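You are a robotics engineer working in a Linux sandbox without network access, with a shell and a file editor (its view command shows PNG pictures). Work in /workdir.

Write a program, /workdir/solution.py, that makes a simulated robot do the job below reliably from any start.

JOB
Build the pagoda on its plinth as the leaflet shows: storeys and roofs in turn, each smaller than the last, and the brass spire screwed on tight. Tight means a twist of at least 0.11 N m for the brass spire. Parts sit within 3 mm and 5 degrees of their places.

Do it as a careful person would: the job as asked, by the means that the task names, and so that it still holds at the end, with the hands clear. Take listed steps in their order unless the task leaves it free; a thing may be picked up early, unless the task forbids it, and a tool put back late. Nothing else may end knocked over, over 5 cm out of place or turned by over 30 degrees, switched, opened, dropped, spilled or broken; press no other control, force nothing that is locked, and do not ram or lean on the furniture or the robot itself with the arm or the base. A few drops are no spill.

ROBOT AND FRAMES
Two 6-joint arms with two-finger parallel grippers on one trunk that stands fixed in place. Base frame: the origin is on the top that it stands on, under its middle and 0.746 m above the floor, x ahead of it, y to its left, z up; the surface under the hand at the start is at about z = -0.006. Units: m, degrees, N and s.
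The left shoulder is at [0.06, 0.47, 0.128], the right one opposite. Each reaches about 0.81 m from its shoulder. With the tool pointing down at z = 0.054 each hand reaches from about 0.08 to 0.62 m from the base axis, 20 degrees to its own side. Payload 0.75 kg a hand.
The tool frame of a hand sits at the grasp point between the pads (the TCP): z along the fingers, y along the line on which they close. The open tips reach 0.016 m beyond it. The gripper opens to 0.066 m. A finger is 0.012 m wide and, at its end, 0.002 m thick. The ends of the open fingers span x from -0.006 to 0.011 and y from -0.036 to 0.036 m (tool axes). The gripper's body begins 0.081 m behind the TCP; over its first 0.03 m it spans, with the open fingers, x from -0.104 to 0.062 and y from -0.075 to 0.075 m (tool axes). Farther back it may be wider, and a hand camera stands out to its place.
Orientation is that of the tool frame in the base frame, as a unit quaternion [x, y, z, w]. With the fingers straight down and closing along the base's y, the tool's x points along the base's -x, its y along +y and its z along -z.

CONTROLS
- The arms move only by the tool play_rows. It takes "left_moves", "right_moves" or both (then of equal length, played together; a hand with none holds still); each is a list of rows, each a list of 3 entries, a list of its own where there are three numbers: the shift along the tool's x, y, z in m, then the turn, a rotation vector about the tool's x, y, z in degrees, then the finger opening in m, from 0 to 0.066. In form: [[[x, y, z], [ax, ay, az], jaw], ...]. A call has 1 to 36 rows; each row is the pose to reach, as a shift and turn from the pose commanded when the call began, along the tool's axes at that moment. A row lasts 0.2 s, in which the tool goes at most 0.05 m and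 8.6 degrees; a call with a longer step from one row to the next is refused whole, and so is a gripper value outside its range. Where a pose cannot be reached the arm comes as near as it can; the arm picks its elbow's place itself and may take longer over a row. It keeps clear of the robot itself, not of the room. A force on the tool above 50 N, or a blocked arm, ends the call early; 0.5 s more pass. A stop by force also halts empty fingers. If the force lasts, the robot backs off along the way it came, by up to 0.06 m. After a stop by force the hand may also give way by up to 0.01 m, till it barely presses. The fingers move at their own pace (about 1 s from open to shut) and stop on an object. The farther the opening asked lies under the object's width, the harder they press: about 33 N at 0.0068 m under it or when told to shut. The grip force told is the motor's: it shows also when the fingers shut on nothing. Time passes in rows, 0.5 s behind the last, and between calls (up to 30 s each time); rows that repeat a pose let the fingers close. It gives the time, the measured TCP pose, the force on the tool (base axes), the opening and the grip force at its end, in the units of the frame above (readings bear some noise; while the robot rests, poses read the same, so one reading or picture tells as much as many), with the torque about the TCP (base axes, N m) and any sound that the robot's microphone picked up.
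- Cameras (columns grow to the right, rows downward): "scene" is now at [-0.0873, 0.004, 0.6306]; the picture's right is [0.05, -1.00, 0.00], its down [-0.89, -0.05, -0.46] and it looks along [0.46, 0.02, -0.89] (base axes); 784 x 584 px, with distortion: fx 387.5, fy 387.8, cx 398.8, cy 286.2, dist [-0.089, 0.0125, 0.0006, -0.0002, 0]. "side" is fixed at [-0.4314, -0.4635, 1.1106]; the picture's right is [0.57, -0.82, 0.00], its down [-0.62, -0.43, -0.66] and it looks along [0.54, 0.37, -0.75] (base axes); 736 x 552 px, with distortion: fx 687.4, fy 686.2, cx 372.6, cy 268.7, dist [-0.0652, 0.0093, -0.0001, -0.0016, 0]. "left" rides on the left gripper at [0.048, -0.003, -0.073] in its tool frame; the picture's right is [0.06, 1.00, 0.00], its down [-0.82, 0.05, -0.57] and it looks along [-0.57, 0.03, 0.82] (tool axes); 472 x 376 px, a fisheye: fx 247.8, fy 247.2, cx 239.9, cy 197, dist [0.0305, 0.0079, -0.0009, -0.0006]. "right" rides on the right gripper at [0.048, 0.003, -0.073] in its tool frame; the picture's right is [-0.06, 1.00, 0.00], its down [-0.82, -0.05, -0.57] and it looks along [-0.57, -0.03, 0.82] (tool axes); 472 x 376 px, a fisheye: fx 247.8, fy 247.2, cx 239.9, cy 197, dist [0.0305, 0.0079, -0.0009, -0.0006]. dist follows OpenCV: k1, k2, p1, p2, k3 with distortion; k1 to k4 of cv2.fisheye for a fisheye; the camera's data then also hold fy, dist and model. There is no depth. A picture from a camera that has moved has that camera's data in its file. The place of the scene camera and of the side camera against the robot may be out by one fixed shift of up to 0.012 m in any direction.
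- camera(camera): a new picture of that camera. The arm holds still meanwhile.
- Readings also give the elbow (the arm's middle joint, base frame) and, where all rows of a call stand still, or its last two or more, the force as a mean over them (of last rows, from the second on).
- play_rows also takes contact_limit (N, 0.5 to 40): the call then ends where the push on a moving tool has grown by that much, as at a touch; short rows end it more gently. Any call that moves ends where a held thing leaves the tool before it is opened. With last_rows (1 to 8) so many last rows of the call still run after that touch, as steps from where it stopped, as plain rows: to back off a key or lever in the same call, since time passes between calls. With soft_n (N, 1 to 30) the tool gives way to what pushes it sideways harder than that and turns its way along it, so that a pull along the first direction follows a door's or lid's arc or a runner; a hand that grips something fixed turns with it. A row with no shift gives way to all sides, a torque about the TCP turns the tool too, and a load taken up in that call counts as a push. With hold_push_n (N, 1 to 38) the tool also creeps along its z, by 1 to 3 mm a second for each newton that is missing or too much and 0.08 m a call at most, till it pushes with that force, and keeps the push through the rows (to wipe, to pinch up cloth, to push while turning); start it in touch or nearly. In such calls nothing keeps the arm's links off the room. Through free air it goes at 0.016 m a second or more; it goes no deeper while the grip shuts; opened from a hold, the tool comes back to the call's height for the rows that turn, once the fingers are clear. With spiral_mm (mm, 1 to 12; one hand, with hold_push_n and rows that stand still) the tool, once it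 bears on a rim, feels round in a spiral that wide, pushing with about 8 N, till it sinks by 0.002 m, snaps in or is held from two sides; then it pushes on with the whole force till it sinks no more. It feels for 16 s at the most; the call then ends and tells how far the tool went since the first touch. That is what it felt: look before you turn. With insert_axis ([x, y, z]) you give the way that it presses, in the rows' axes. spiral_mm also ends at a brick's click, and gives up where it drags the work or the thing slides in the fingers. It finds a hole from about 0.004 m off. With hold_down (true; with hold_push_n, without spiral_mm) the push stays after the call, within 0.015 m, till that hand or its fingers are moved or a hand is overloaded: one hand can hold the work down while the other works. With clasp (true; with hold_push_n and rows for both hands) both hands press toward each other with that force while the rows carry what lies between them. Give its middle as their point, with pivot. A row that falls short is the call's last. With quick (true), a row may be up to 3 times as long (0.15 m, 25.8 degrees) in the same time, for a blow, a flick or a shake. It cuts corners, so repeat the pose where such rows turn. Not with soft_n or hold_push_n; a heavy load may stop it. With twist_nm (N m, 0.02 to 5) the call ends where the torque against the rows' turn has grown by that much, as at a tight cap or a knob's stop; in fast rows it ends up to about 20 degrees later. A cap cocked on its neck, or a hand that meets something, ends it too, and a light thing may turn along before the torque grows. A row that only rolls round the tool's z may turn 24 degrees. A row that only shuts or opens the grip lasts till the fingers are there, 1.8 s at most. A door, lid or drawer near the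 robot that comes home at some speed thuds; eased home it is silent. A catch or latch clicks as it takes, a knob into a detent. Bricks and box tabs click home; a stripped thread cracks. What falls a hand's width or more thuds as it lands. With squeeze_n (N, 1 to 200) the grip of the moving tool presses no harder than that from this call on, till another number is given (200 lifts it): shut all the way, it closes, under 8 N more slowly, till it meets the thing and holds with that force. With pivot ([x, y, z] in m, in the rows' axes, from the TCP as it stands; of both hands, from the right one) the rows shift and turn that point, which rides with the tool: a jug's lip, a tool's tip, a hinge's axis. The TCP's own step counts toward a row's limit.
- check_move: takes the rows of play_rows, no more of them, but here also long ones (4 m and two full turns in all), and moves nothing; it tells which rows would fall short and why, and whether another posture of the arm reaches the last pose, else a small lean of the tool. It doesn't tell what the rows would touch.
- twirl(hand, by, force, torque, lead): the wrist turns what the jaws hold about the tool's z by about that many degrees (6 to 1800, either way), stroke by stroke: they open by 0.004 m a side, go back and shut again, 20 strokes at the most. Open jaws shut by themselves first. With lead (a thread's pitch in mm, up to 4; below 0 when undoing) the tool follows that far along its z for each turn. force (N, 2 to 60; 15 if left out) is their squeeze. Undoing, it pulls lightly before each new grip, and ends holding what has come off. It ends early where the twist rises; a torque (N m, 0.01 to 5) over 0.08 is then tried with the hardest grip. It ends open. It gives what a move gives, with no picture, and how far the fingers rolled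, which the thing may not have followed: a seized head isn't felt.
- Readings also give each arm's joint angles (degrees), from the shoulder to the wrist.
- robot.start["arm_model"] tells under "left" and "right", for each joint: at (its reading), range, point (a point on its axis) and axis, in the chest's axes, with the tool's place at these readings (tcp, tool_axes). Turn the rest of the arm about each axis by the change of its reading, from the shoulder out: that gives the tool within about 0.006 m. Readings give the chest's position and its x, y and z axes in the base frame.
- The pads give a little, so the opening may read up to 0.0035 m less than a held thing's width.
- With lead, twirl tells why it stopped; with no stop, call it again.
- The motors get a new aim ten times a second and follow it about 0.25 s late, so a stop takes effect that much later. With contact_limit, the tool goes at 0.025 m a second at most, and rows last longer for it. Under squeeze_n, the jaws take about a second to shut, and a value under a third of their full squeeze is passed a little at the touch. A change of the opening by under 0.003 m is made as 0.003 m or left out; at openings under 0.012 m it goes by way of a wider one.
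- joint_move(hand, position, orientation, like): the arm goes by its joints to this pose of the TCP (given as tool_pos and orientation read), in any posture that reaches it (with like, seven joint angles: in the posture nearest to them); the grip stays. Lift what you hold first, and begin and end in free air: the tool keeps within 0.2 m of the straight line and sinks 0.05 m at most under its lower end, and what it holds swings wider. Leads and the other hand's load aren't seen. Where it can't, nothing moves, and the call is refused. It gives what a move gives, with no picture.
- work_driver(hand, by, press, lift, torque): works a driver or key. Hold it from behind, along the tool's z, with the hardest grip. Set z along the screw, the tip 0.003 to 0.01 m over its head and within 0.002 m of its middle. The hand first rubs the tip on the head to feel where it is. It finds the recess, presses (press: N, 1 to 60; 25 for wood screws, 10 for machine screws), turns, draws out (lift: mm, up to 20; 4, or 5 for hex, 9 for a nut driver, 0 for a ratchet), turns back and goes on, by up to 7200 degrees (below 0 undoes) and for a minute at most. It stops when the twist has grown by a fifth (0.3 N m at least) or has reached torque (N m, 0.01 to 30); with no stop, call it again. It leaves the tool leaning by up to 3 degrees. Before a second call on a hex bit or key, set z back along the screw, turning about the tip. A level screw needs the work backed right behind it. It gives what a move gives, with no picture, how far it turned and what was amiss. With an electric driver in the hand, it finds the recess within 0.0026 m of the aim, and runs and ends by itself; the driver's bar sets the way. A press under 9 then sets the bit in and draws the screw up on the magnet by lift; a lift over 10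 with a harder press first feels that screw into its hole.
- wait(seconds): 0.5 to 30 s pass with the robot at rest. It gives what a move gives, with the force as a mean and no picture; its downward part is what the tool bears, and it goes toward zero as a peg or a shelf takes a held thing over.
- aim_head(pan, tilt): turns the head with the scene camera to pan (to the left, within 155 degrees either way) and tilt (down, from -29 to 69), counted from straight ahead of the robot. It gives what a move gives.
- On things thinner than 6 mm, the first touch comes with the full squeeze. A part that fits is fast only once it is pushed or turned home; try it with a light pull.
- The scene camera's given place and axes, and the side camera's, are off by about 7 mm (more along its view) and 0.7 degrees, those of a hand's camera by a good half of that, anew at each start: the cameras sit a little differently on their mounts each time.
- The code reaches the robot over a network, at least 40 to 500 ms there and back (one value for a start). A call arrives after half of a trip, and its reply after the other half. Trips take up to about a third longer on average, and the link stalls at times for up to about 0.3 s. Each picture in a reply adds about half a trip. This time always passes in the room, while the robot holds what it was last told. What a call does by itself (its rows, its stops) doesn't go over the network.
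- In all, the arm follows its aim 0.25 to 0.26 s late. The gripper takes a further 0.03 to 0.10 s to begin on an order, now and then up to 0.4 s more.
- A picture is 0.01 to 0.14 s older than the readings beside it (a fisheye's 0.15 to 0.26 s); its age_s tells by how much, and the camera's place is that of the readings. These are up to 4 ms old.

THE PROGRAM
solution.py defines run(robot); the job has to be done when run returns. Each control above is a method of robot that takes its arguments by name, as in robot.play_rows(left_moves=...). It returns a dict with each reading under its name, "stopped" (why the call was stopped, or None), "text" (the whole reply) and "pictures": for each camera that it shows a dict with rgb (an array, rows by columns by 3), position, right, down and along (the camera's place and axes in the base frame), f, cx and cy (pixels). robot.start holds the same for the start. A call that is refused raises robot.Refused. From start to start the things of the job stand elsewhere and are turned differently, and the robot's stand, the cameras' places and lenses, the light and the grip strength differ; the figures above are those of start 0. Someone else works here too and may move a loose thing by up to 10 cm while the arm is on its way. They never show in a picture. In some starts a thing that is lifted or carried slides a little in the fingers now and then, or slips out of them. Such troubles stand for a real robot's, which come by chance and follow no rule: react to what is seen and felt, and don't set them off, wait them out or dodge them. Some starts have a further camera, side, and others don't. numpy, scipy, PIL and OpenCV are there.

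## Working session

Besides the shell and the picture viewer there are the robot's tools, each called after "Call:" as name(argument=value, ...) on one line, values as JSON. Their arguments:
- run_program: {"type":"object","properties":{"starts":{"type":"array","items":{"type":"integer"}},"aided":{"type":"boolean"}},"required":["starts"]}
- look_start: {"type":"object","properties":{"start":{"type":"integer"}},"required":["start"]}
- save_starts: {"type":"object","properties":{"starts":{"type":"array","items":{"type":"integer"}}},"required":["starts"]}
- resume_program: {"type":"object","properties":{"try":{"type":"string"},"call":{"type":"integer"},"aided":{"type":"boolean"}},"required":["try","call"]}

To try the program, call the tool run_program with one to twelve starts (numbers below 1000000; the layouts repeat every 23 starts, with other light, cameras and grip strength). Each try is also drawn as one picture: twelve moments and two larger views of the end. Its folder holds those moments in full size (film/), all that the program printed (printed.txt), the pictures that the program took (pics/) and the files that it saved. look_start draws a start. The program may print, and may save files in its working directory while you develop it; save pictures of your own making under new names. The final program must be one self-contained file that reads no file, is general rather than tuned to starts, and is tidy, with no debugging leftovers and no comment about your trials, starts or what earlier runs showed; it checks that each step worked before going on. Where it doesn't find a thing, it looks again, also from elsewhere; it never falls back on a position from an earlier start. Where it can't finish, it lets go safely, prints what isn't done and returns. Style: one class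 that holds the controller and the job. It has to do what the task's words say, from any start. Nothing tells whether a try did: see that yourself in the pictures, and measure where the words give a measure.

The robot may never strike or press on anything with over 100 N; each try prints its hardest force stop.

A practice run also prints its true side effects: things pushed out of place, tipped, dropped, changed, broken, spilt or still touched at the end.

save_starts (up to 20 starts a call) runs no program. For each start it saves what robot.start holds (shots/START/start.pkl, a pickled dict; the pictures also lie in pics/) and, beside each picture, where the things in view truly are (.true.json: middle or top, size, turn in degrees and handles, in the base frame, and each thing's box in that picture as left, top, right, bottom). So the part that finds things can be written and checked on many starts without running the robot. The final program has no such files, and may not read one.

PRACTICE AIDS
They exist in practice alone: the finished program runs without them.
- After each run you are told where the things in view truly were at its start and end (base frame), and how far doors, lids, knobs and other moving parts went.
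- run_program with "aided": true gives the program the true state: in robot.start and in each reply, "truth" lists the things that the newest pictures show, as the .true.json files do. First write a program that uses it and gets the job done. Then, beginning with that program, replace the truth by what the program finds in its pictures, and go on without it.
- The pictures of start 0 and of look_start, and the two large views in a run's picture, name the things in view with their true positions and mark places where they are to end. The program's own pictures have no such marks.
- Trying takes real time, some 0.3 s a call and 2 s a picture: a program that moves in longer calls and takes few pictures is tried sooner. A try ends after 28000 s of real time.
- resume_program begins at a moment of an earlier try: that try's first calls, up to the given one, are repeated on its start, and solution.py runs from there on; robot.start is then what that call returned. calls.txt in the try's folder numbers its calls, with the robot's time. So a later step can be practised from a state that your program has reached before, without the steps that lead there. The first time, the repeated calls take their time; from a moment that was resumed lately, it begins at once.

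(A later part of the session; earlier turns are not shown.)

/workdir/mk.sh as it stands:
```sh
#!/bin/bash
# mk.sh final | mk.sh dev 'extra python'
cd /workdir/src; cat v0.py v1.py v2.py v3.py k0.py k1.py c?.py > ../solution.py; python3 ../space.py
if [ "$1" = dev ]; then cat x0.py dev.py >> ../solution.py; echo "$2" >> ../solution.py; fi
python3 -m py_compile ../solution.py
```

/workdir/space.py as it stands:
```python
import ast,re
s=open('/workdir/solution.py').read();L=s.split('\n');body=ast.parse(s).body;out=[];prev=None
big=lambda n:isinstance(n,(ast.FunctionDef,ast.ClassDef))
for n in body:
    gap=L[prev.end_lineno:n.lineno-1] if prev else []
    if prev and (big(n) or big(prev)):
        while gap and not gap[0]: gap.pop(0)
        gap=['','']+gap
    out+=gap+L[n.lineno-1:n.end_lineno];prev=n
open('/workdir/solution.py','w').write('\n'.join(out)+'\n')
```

```bash
cd /workdir && ./mk.sh final && awk 'length>120' solution.py; wc solution.py; python3 -m pyflakes solution.py 2>&1 | head; sed -n 1,520p solution.py
```

```text
 1856 12173 96584 solution.py
python3.13: No module named pyflakes
"""Builds the pagoda on its plinth and screws the spire on.

The parts are found by fitting models of their edges to the pictures. One hand sets each part on its peg while the
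other hand's camera watches. Poses are 4 x 4 matrices, in the base frame unless said otherwise; a group is a list of
(shape, pose) that is fitted as one body.
"""
from itertools import product
from types import SimpleNamespace

import cv2
import numpy as np
from scipy.sparse.csgraph import dijkstra
from scipy.spatial import ConvexHull
from scipy.spatial.transform import Rotation

TABLE, RED, WALL, SLATE, STONE, WOOD, BRASS, GOLD, FINGER, RAIL, FRAME, PANE, DOOR, RISER = range(14)
QUARTERS = (0, 90, 180, 270)
inv = np.linalg.inv


# Poses

def pose(place=(0, 0, 0), axes=None):
    T = np.eye(4)
    T[:3, 3] = place
    if axes is not None:
        T[:3, :3] = axes
    return T


def twist(x):
    return pose(x[:3], cv2.Rodrigues(np.asarray(x[3:], float))[0])


def untwist(T):
    return np.r_[T[:3, 3], Rotation.from_matrix(T[:3, :3]).as_rotvec()]


def turn(axis, degrees):
    return twist(np.r_[0, 0, 0, np.radians(degrees) * np.eye(3)['xyz'.index(axis)]])


def carry(T, points):
    return np.asarray(points) @ T[:3, :3].T + T[:3, 3]


def carry_each(poses, points):
    return points @ np.swapaxes(poses[..., :3, :3], -1, -2) + poses[..., None, :3, 3]


def unit(v):
    return v / (np.linalg.norm(v, axis=-1, keepdims=True) + 1e-12)


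# Shapes and cameras

def lathe(sides, profile):
    """Edges and convex slices of a many-sided body; its profile lists (half width, height, material beneath) in mm."""
    r, z = np.array([(0, 0)] + [p[:2] for p in profile], float).T / 1000
    z[0] = z[1]
    stuff = [p[2] for p in profile]
    angle = 2 * np.pi * np.arange(sides) / sides
    out = np.c_[np.cos(angle), np.sin(angle), np.zeros(sides)]
    corner = (out + np.roll(out, -1, 0)) / (1 + np.cos(angle[1]))
    up = np.array([0, 0, 1.0])
    rings = [a * corner + b * up for a, b in zip(r, z)]
    normals = [unit(dz * out - dr * up) for dr, dz in zip(np.diff(r), np.diff(z))]
    edges, planes, stuffs = [], [], []
    for i, n in enumerate(normals):
        if i:
            edges.append(np.stack([np.roll(rings[i], 1, 0), rings[i], normals[i - 1], n], 1))
        if z[i + 1] > z[i]:
            edges.append(np.stack([rings[i], rings[i + 1], n, np.roll(n, -1, 0)], 1))
            planes.append(np.vstack([np.c_[n, (n * rings[i]).sum(1)], np.r_[up, z[i + 1]], np.r_[-up, -z[i]]]))
            stuffs.append([stuff[i]] * sides + [stuff[i + 1], stuff[i - 1]])
    return SimpleNamespace(edges=np.vstack(edges), planes=np.array(planes), stuffs=np.array(stuffs),
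                           round=sides > 4, panels=[])


def paint(shape, wall, panels):
    """Put mirrored panels (from, to, bottom, top, material) on all four walls of a shape."""
    shape.panels, edges = panels, [shape.edges]
    for near, far, low, high, _ in panels:
        corners = [(wall, far, low), (wall, far, high), (wall, near, high), (wall, near, low), (wall, far, low)]
        sides = np.array([(a, b, (1, 0, 0), (1, 0, 0)) for a, b in zip(corners, corners[1:] if near else corners[1:3])])
        edges += [carry(turn('z', a), sides * (1, mirror, 1)) for a in QUARTERS for mirror in (-1, 1)]
    shape.edges = np.vstack(edges)


def cast(bodies, directions):
    """Depth and material of the nearest body along each ray from the origin."""
    depth = np.full(len(directions), np.inf)
    stuff = np.full(len(directions), TABLE)
    for shape, T in bodies:
        normals = shape.planes[..., :3] @ T[:3, :3].T
        slope = (directions @ normals.reshape(-1, 3).T).reshape(len(directions), *normals.shape[:2])
        t = (shape.planes[..., 3] + normals @ T[:3, 3]) / np.where(np.abs(slope) < 1e-9, 1e-9, slope)
        entry = np.where(slope <= -1e-9, t, -np.inf)
        near = entry.max(2)
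        near[(near >= np.where(slope > -1e-9, t, np.inf).min(2)) | (near <= 0)] = np.inf
        rows = np.flatnonzero(near.min(1) < depth)
        solid = near[rows].argmin(1)
        side = entry[rows, solid].argmax(1)
        depth[rows], stuff[rows] = near[rows, solid], shape.stuffs[solid, side]
        if shape.panels:
            rows = rows[stuff[rows] == WALL]
            hit = carry(inv(T), directions[rows] * depth[rows, None])
            out, up = np.abs(hit[:, :2]).min(1), hit[:, 2]
            for near, far, low, high, material in shape.panels:
                stuff[rows[(near <= out) & (out < far) & (low < up) & (up < high)]] = material
    return depth, stuff


def project(view, X):
    """Pixels of points in the camera's frame."""
    k = view.dist
    if view.fisheye:
        r = np.hypot(X[..., 0], X[..., 1]) + 1e-12
        t = np.minimum(np.arctan2(r, X[..., 2]), 1.6)
        s = t * np.polyval([k[3], k[2], k[1], k[0], 1], t * t) / r
        x, y = X[..., 0] * s, X[..., 1] * s
    else:
        z = np.maximum(X[..., 2], 1e-3)
        a, b = X[..., 0] / z, X[..., 1] / z
        r2 = np.minimum(a * a + b * b, 3)
        s = np.polyval([k[4], k[1], k[0], 1], r2)
        x = a * s + 2 * k[2] * a * b + k[3] * (r2 + 2 * a * a)
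        y = b * s + k[2] * (r2 + 2 * b * b) + 2 * k[3] * a * b
    return np.stack([x, y], -1) * view.focal + view.centre


def rays(view, pixels):
    flat = ((np.asarray(pixels, float) - view.centre) / view.focal).reshape(-1, 1, 2)
    undistort = cv2.fisheye.undistortPoints if view.fisheye else cv2.undistortPoints
    flat = undistort(flat, np.eye(3), view.dist).reshape(-1, 2)
    return unit(np.c_[flat, np.ones(len(flat))])


def make_view(picture):
    """A picture with its camera, and masks of what the robot hides and of what is known to be no loose part."""
    axes = np.array([picture[k] for k in ('right', 'down', 'along')], float).T
    rgb = np.asarray(picture['rgb'], np.float32)
    return SimpleNamespace(
        rgb=rgb, smooth=cv2.GaussianBlur(rgb, (0, 0), 0.7), size=np.array(rgb.shape[1::-1]),
        pose=pose(picture['position'], Rotation.from_matrix(axes).as_matrix()),
        focal=np.array([picture['f'], picture.get('fy', picture['f'])]),
        centre=np.array([picture['cx'], picture['cy']]),
        dist=np.array(picture['dist'], float), fisheye=picture['model'] == 'fisheye',
        hidden=np.zeros(rgb.shape[:2], bool), known=np.zeros(rgb.shape[:2], bool))


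def sample(image, pixels):
    flat = pixels.reshape(len(pixels), -1, 2).astype(np.float32)
    values = cv2.remap(image, flat, None, cv2.INTER_LINEAR, borderMode=cv2.BORDER_REPLICATE)
    return values.reshape(pixels.shape[:-1] + image.shape[2:])


def inside(view, pixels, margin=3):
    ok = ((pixels > margin) & (pixels < view.size - 1 - margin)).all(-1)
    return ok & (np.linalg.norm(pixels - view.centre, axis=-1) < 268) if view.fisheye else ok


# Fitting edges

TONES = {TABLE: (150, 118, 78), RED: (160, 45, 32), WALL: (100, 38, 25), SLATE: (48, 50, 55), STONE: (115, 110, 110),
         WOOD: (180, 145, 110), BRASS: (175, 102, 31), GOLD: (125, 88, 35), FINGER: (30, 30, 30), RAIL: (52, 26, 24),
         FRAME: (140, 120, 110), PANE: (45, 62, 42), DOOR: (48, 30, 18), RISER: (70, 64, 60)}


def tint(rgb):
    """Lightness, redness and yellowness, on scales whose differences do not depend on the light."""
    logs = np.log(np.asarray(rgb, np.float32) + 8)
    return np.stack([0.6 * logs.mean(-1), 1.5 * (logs[..., 0] - logs[..., 1]), 1.2 * (logs[..., 1] - logs[..., 2])], -1)


TINTS = tint([TONES[k] for k in sorted(TONES)])


def outline(view, group, T, others=(), spacing=3):
    """Sample points on the edges of a group of parts that a camera sees, with the change of colour to expect."""
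    bodies = [(shape, T @ place) for shape, place in group]
    found = []
    for k, (shape, place) in enumerate(group):
        a, b, n1, n2 = shape.edges.transpose(1, 0, 2)
        sight, grazing = unit(inv(bodies[k][1])[:3, 3] - a), 0.3 * ((n1 * n2).sum(1) > 0.99)
        front1, front2 = (n1 * sight).sum(1) > grazing, (n2 * sight).sum(1) > grazing
        a, b = carry(place, a), carry(place, b)
        length = np.linalg.norm(project(view, carry(T, a)) - project(view, carry(T, b)), axis=1)
        shown = front1 != front2 if shape.round else front1 | front2
        count = np.clip(np.round(length / spacing), 1, 24).astype(int) * shown
        edge = np.repeat(np.arange(len(a)), count)
        share = (np.arange(len(edge)) - np.repeat(np.cumsum(count) - count, count) + 0.5) / count[edge]
        found.append(np.c_[a[edge] + share[:, None] * (b - a)[edge], unit(b - a)[edge], count[edge]])
    found = np.vstack(found)
    X = carry(T, found[:, :3])
    pixels = project(view, X)
    keep = inside(view, pixels) & (X[:, 2] > 0.01)
    keep[keep] &= ~view.hidden[tuple(np.round(pixels[keep]).astype(int).T[::-1])]
    if keep.any():
        keep[keep] &= cast(bodies + list(others), unit(X[keep]))[0] > np.linalg.norm(X[keep], axis=1) - 0.0006
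    if keep.sum() < 8:
        return None
    found, pixels = found[keep], pixels[keep]
    across = unit(project(view, carry(T, found[:, :3] + 1e-4 * found[:, 3:6])) - pixels)[:, ::-1] * (1, -1)
    beside = np.vstack([pixels + 0.9 * across, pixels - 0.9 * across])
    stuff = cast(bodies + list(others), rays(view, beside))[1].reshape(2, -1)
    change = TINTS[stuff[0]] - TINTS[stuff[1]]
    contrast = np.linalg.norm(change, axis=1)
    keep = (contrast > 0.25) & ~np.isin(stuff, (RED, WALL)).all(0) & ~np.isin(stuff, (WOOD, TABLE)).all(0)
    if keep.sum() < 8:
        return None
    return SimpleNamespace(points=found[keep, :3], pixels=pixels[keep], across=across[keep],
                           weight=1 / (0.3 + 0.05 * found[keep, 6]),
                           change=unit(change[keep]) * np.maximum(1, 0.6 / contrast[keep, None]))


def edge_candidates(view, rim, reach):
    """The four likeliest edges along each sample's normal: offsets in pixels and strengths from 0 to 1."""
    s = np.arange(-reach - 1.5, reach + 1.6, 0.5)
    line = rim.pixels[:, None] + s[:, None] * rim.across[:, None]
    along = 1.3 * rim.across[:, None, ::-1] * (1, -1)
    rgb = (sample(view.smooth, line - along) + sample(view.smooth, line) + sample(view.smooth, line + along)) / 3
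    step = tint(rgb[:, 4:]) - tint(rgb[:, :-4])
    match = (step * rim.change[:, None]).sum(2)[:, 1:-1]
    slope = np.linalg.norm(rgb[:, 3:-1] - rgb[:, 1:-3], axis=2)
    before, here, after = slope[:, :-2], slope[:, 1:-1], slope[:, 2:]
    match = np.maximum(match, 0) ** 2
    strength = np.where((here > before) & (here >= after), match / (match + 0.012), 0)
    offset = s[3:-3] + np.clip(0.25 * (before - after) / np.minimum(before - 2 * here + after, -1e-6), -0.25, 0.25)
    best = np.argsort(-strength, axis=1)[:, :4]
    return np.take_along_axis(offset, best, 1), np.take_along_axis(strength, best, 1)


def missed(guess, doubt):
    return SimpleNamespace(pose=guess, doubt=doubt, score=0.0, support=0.0, rim=None)


def evidence(found):
    """How much of the picture a fit explains beyond chance."""
    return found.support * (1 - 0.2 / max(found.score, 0.2)) * found.score


def fit(view, group, guess, doubt, others=(), start=None, reaches=(6, 3, 2)):
    """Pose of a group in the camera's frame by its edges; doubt is the covariance of the guess in the group's axes."""
    T = guess if start is None else start
    firmness = inv(doubt)
    for reach in reaches:
        rim = outline(view, group, T, others)
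        if rim is None:
            return missed(guess, doubt)
        offset, strength = edge_candidates(view, rim, reach)
        X = carry(T, rim.points)
        moved = [project(view, X + 1e-5 * axis) - rim.pixels for axis in T[:3, :3].T]
        slope = (moved * rim.across).sum(2).T / 1e-5
        J = np.c_[slope, np.cross(rim.points, slope)]
        x, strayed = np.zeros(6), untwist(inv(guess) @ T)
        for blur in np.geomspace(reach / 2, max(0.6, reach / 5), 6):
            miss = offset - (J @ x)[:, None]
            odds = strength * np.exp(-0.5 * (miss / blur) ** 2)
            belief = odds / (odds.sum(1, keepdims=True) + 0.1) * rim.weight[:, None] / max(1, blur ** 2)
            H = J.T @ (J * belief.sum(1)[:, None]) + firmness
            x += np.linalg.solve(H, J.T @ (belief * miss).sum(1) - firmness @ (strayed + x))
        T = T @ twist(x)
    agreed = (strength * np.exp(-0.5 * ((offset - (J @ x)[:, None]) / 0.8) ** 2)).max(1) * rim.weight
    return SimpleNamespace(pose=T, doubt=inv(H), score=agreed.sum() / rim.weight.sum(), support=agreed.sum(), rim=rim)


# The parts and the fingers

def peg(z, stuff):
    return [(8, z, stuff), (8, z + 8, WOOD), (6.2, z + 10, WOOD), (0, z + 10, WOOD)]


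def make_plinth():
    shape = lathe(4, [(65, 3.4, RISER), (65, 18.4, RISER), (47.5, 18.4, STONE), (47.5, 31, RISER)] + peg(31, STONE))
    shape.edges = np.delete(shape.edges, range(12, 16), 0)  # The foot of the upper step lies in shadow.
    return SimpleNamespace(name='plinth', stuff=STONE, shape=shape, half=0.065, rise=0.031, sure=0.45)


def make_storey(number, wall):
    half = wall / 1000
    shape = lathe(4, [(wall, 0, RED), (wall, 25.4, WALL), (wall, 27.5, GOLD), (wall, 30, WALL)] + peg(30, RED))
    paint(shape, half, [(0.385 * half, 0.785 * half, 0.0048, 0.0231, FRAME), (0, 0.28 * half, 0.001, 0.023, DOOR),
                        (0.45 * half, 0.715 * half, 0.0111, 0.0197, PANE)])
    pitches = FROM_ABOVE + [*range(48, 181, 12), *range(-168, -35, 12)]
    return SimpleNamespace(name=f'storey {number}', stuff=RED, shape=shape, half=half, rise=0.030, width=2 * half,
                           tips=0.013, sure=0.45, yaws=QUARTERS, pitches=pitches, faces=(0, 90, 180))


def make_roof(number, eave, deck):
    profile = [(eave, 0, SLATE), (eave, 3, RAIL), (eave, 4.4, SLATE), (deck, 15.6, SLATE), (deck, 23.9, RAIL),
               (deck, 26.3, GOLD), (deck, 28, SLATE)]
    profile += peg(28, SLATE) if number < 4 else [(2.4, 28, SLATE), (2.4, 37, BRASS), (0, 37, BRASS)]
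    return SimpleNamespace(name=f'roof {number}', stuff=SLATE, shape=lathe(4, profile), half=eave / 1000, rise=0.028,
                           width=deck / 500, tips=0.0185, sure=0.45, yaws=QUARTERS, pitches=FROM_ABOVE, faces=(0,))


def make_spire():
    profile = [(11.5, 0), (11.5, 12.8), (8.4, 16.5), (4.3, 20.1)]
    for r, z in zip(np.linspace(6.8, 4.8, 5), np.linspace(21.9, 41.9, 5)):
        profile += [(r - 1.5, z - 1), (r, z - 1), (r, z + 1), (r - 1.5, z + 1)]
    profile += [(2.2, 46.6), (3.95, 49.3), (0.9, 55), (0, 55)]
    pitches = [*range(0, 31, 5)] + [sign * pitch for sign in (1, -1) for pitch in (68, 73, 78, 90, 102, 114, 126, 138)]
    shape = lathe(20, [(*point, BRASS) for point in profile])
    return SimpleNamespace(name='spire', stuff=BRASS, shape=shape, half=0.0115, rise=0.055, width=0.023,
                           sure=0.35, yaws=range(0, 360, 12), pitches=pitches, faces=(0, 102))


# The parts in building order. A grip on one is given by a yaw and a pitch in its axes, a face by its tilt from upright.
FROM_ABOVE = [-20, -10, 0, 10, 20, 30, 36]
PARTS = [make_plinth(), make_storey(1, 29), make_roof(1, 60, 27.7), make_storey(2, 25), make_roof(2, 52.5, 23.75),
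         make_storey(3, 21), make_roof(3, 45, 19.85), make_storey(4, 17), make_roof(4, 37.5, 13.7), make_spire()]
SPIRE = len(PARTS) - 1
OPEN = 0.066
FINGER_EDGES = np.array([[(9.66, 0.03, 16.91), (-0.58, -0.06, 16.83)], [(-0.94, 0.12, 15.31), (-23.74, 6.43, -51.52)],
                         [(8.32, 1.73, 18.49), (17.69, 21.26, -27.41)], [(10.89, 6.17, -42.69), (18.80, 7.31, -51.12)],
                         [(4.35, 7.69, -54.72), (19.60, 8.00, -54.60)]]) / 1000
FINGER_HULL = np.array([(10.5, -0.3, 17.5), (-1.5, -0.5, 17.5), (-25, 6, -52), (-26, 30, -60), (40, 30, -60),
                        (25, 22, -35), (19, 21, -27), (10, 3, 18)]) / 1000


def alone(k):
    """One part as a group."""
    return [(PARTS[k].shape, np.eye(4))]


def finger_mask(view, mount, gap):
    mask = np.zeros(view.rgb.shape[:2], np.uint8)
    for side in (-1, 1):
        corners = project(view, carry(inv(mount), (FINGER_HULL + (0, gap / 2, 0)) * (1, side, 1)))
        cv2.fillConvexPoly(mask, cv2.convexHull(np.round(corners).astype(np.int32)), 1)
    return cv2.dilate(mask, np.ones((3, 3))) > 0


def finger_solids(gap):
    """Both fingers as a shape that hides what lies behind it."""
    hulls = [ConvexHull((FINGER_HULL + (0, gap / 2, 0)) * (1, side, 1)).equations * (1, 1, 1, -1) for side in (-1, 1)]
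    return SimpleNamespace(edges=np.zeros((0, 4, 3)), planes=np.array(hulls),
                           stuffs=np.full((2, len(hulls[0])), FINGER), round=False, panels=[])


def find_mount(views, nominal):
    """Where a hand's camera truly sits on the tool, from the edges of the open fingers in its pictures."""
    points, runs, signs = [], [], []
    for side in (-1, 1):
        for (a, b), sign, count in zip(FINGER_EDGES, (1, 1, -1, 1, -1), (3, 14, 14, 6, 6)):
            share = np.linspace(0.06, 0.92, count) if count > 6 else np.linspace(0.2, 0.8, count)
            points += list((a + share[:, None] * (b - a) + (0, OPEN / 2, 0)) * (1, side, 1))
            runs += [(b - a) * (1, side, 1) * 0.01] * count
            signs += [-sign * side] * count
    points, view = np.array(points), views[0]
    greys = [v.smooth.mean(2) for v in views]

    def seen(mount, X=points):
        return project(view, carry(inv(mount), X))

    def contrast(image, pixels, step):
        return sample(image, pixels + step * across) - sample(image, pixels - step * across)

    across = unit(seen(nominal, points + runs) - seen(nominal))[:, ::-1] * (1, -1) * np.array(signs)[:, None]
    span = np.arange(-0.012, 0.0121, 0.0008)
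    shifts = np.stack(np.meshgrid(span, span, span), -1).reshape(-1, 3)
    pixels = seen(nominal, points - shifts[:, None])
    rises = [contrast(np.log(grey + 20), pixels, 2.5) for grey in greys]
    scores = (np.clip(rises, -0.1, 0.5).mean(0) * inside(view, pixels)).sum(1)
    mount = pose(shifts[scores.argmax()]) @ nominal
    firmness = inv(spread(0.004, 0.004, 0.3, 0.3))
    for reach in (5, 3, 2.5, 2.5):
        pixels, s = seen(mount), np.arange(-reach, reach + 0.01, 0.25)[:, None]
        rise = sum(contrast(grey, pixels + s[..., None] * across, 0.5) for grey in greys)
        peak = np.maximum(rise, 0) ** 2 * (np.abs(s - s[rise.argmax(0), 0]) < 2)
        offset = (peak * s).sum(0) / (peak.sum(0) + 1e-9)
        J = np.stack([((seen(mount @ twist(1e-6 * e)) - pixels) * across).sum(1) for e in np.eye(6)], 1) / 1e-6
        x, strayed = np.zeros(6), untwist(inv(nominal) @ mount)
        for _ in range(5):
            weight = (rise.max(0) > 5 * len(views)) * inside(view, pixels) / (0.16 + (offset - J @ x) ** 2)
            x = np.linalg.solve(J.T @ (J * weight[:, None]) + firmness, J.T @ (weight * offset) - firmness @ strayed)
        mount = mount @ twist(x)
    return mount


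# Searching pictures

def spread(across, up, tilt, yaw):
    """Covariance of a pose from its deviations in m and degrees."""
    return np.diag(np.r_[across, across, up, np.radians([tilt, tilt, yaw])] ** 2)


def lattice(span, step, heights=(0,)):
    line = np.arange(-span, span + 1e-9, step)
    return np.stack(np.meshgrid(line, line, heights), -1).reshape(-1, 3)


def search(view, group, guesses, shifts, doubt, others=(), keep=2, blur=None, rank=lambda found: found.score):
    """The best fit after trying each guess (base frame) at each shift."""
    back = inv(view.pose)
    step = np.diff(np.unique(shifts[:, 0])).min(initial=1) * view.focal[0] / np.linalg.norm((back @ guesses[0])[:3, 3])
    blur = blur or float(np.clip(0.5 * step, 1, 3))
    slopes = np.stack(np.gradient(cv2.GaussianBlur(tint(view.smooth), (0, 0), blur), axis=(1, 0)), -1) * 2.5 * blur
    slopes[view.hidden] = 0
    slopes = np.pad(slopes, ((1, 1), (1, 1), (0, 0), (0, 0)))
    ranked = []
    for guess in guesses:
        rim = outline(view, group, back @ guess, others, spacing=5)
        if rim is not None:
            pixels = project(view, carry(back @ guess, rim.points) + (shifts @ back[:3, :3].T)[:, None])
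            u, v = np.clip(np.round(pixels) + 1, 0, view.size + 1).astype(int).transpose(2, 0, 1)
            wanted = (rim.change[:, :, None] * rim.across[:, None]).astype(np.float32)
            match = np.maximum(np.einsum('snck,nck->sn', slopes[v, u], wanted), 0) ** 2
            scores = (match / (match + 0.05)) @ rim.weight / rim.weight.sum()
            ranked.append((scores.max(), back @ pose(shifts[scores.argmax()]) @ guess))
    ranked.sort(key=lambda entry: -entry[0])
    reaches = (7, 4, 3, 2) if blur > 1.5 else (4, 2, 2)
    fits = [fit(view, group, T, doubt, others, reaches=reaches) for _, T in ranked[:keep]]
    return max(fits, key=rank, default=missed(back @ guesses[0], doubt))


CELL = 0.0025
LYING = pose((0, 0, 0.0088)) @ turn('y', 102) @ pose((0, 0, -0.012))


def ramp(image, low, high):
    return np.clip((image - low) / (high - low), 0, 1)


def disc(radius):
    return cv2.getStructuringElement(cv2.MORPH_ELLIPSE, (2 * int(radius / CELL) + 1,) * 2)


def top_view(view, centre, span):
    """The picture laid on a level square round centre: each cell's place, and its colour against the table's."""
    line = np.arange(-span, span, CELL)
    places = np.stack(np.broadcast_arrays(centre[0] + line[:, None], centre[1] + line, centre[2]), -1)
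    X = carry(inv(view.pose), places)
    pixels = project(view, X)
    masked = sample((view.hidden | view.known).astype(np.float32), pixels)
    seen = inside(view, pixels) & (X[..., 2] > 0.02) & (masked < 0.5)
    tints = tint(sample(view.smooth, pixels))
    warm = seen & (tints[..., 1:].sum(-1) > 0.3)
    table = np.median(tints[warm], 0) if warm.any() else TINTS[TABLE]
    light, red, yellow = (tints - table).transpose(2, 0, 1)
    dark, grey = ramp(-light, 0.08, 0.25), ramp(-(red + yellow) / table[1:].sum(), 0.3, 0.6)
    like = {RED: ramp(red, 0.25, 0.6), SLATE: grey * dark, STONE: grey * (1 - 0.7 * dark),
            BRASS: ramp(red + yellow, 0.15, 0.6) * ramp(-red, -0.65, -0.4)}
    return SimpleNamespace(places=places, seen=seen, light=light, red=red, dark=dark, grey=grey, like=like)


def coloured(view, k, T):
    """Whether the picture has a storey's or roof's colour where its pose (in the camera's frame) puts it."""
    middle = carry(view.pose @ T, (0, 0, 0.012))
    top = top_view(view, middle, 0.2)
    return top.like[PARTS[k].stuff][np.linalg.norm(top.places - middle, axis=-1) < PARTS[k].half].mean() > 0.15


def spots(view, stuff, centre, span, count):
    """Poses on the table where the colours suggest a part of this material, likeliest first."""
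    height, size = {RED: (0.022, 0.012), SLATE: (0.008, 0.027), STONE: (0.02, 0.04), BRASS: (0.009, 0.01)}[stuff]
    top = top_view(view, centre + (0, 0, height), span)
    body = (top.like[stuff] * top.seen).astype(np.float32)
    body = cv2.morphologyEx(body, cv2.MORPH_CLOSE, disc(min(0.7 * size, 0.02)))
    likely = cv2.GaussianBlur(body, (0, 0), size / CELL) - 0.6 * cv2.GaussianBlur(body, (0, 0), 2.5 * size / CELL)
    peaks = np.argwhere((likely == cv2.dilate(likely, disc(0.025))) & (likely > 0.06))
    found = []
    for i, j in peaks[np.argsort(-likely[tuple(peaks.T)])][:count]:
        place, yaw = top.places[i, j] - (0, 0, height), 0
        if stuff == BRASS:
            away = top.places[..., :2] - place[:2]
            far = np.linalg.norm(away, axis=-1)
            tail = (away * (body * (far > 0.016) * (far < 0.045))[..., None]).sum((0, 1))
            yaw = np.degrees(np.arctan2(tail[1], tail[0]))
        found.append(pose(place) @ turn('z', yaw))
    return found


def find_parts(view, wanted, centre, span):
    """Fits (in the camera's frame) of those wanted parts that stand on the table round centre."""
    found, near = {}, view.fisheye
    shifts = lattice(0.018, 0.003, (-0.012, 0, 0.012)) if near else lattice(0.012, 0.003)
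    doubt = spread(0.01, 0.01, 4 if near else 1, 6)
    for stuff in sorted({PARTS[k].stuff for k in wanted}):
        kin = [k for k, part in enumerate(PARTS) if part.stuff == stuff]
        for spot in spots(view, stuff, np.array(centre), span, 3 if near or stuff == BRASS else len(kin) + 4):
            if stuff != BRASS:
                guesses = [spot @ turn('z', a) for a in range(0, 90, 10)]
                fits = {k: search(view, alone(k), guesses, shifts, doubt) for k in kin}
            elif near:
                fits = {SPIRE: find_spire(view, spot[:3, 3], 0.018)}
            else:  # From afar the spire is too small to fit, so its colour has to do.
                if not any(np.linalg.norm((view.pose @ f.pose - spot)[:2, 3]) < 0.04 for f in found.values()):
                    found.setdefault(SPIRE, missed(inv(view.pose) @ spot @ LYING, None))
                continue
            k = max(fits, key=lambda k: fits[k].score)
            least = found[k].score if k in found else PARTS[k].sure
            if k in wanted and fits[k].score > least and fits[k].support > 30:
                found[k] = fits[k]
    return found


def find_spire(view, place, span):
    """The best fit of the spire, standing or lying any way, within span of a place on the table."""
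    lying, rolled = [pose(place) @ turn('z', a) @ LYING for a in range(0, 360, 8)], [0.1, 0.01, 0.01]
    ways = [(lying, np.diag([0.002, 0.004, 0.004] + rolled) ** 2), ([pose(place)], spread(0.004, 0.002, 0.5, 0.5))]
    return max((search(view, alone(SPIRE), guesses, lattice(span, 0.002), doubt, keep=4, blur=2, rank=evidence)
                for guesses, doubt in ways), key=evidence)


def find_tumbled(view, k, middle, others):
    """The best fit of a storey or roof that may lie on any face, or lean on something, round about middle."""
    turns = [(a, tilt, b) for tilt in (12, 30) for a in range(0, 360, 45) for b in range(0, 90, 13)]
    turns += [(a, tilt, 0) for tilt in (65, 90, 115, 156) for a in range(0, 360, 12)]
    turns += [(a, 180, 0) for a in range(0, 90, 13)]
    guesses = [pose(middle) @ turn('z', a) @ turn('y', tilt) @ turn('z', b) @ pose((0, 0, -0.015))
               for a, tilt, b in turns]
    depths, blur = ((-0.018, 0, 0.018), 3) if view.fisheye else ((0,), 1.6)
    shifts = lattice(0.028, 0.004, depths) @ facing(middle - view.pose[:3, 3]).T
    return search(view, alone(k), guesses, shifts, spread(0.01, 0.01, 8, 8), others, keep=12, blur=blur, rank=evidence)


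def find_leaflet(view, table):
    """The leaning leaflet as a box, by the line where its paper meets the table."""
```

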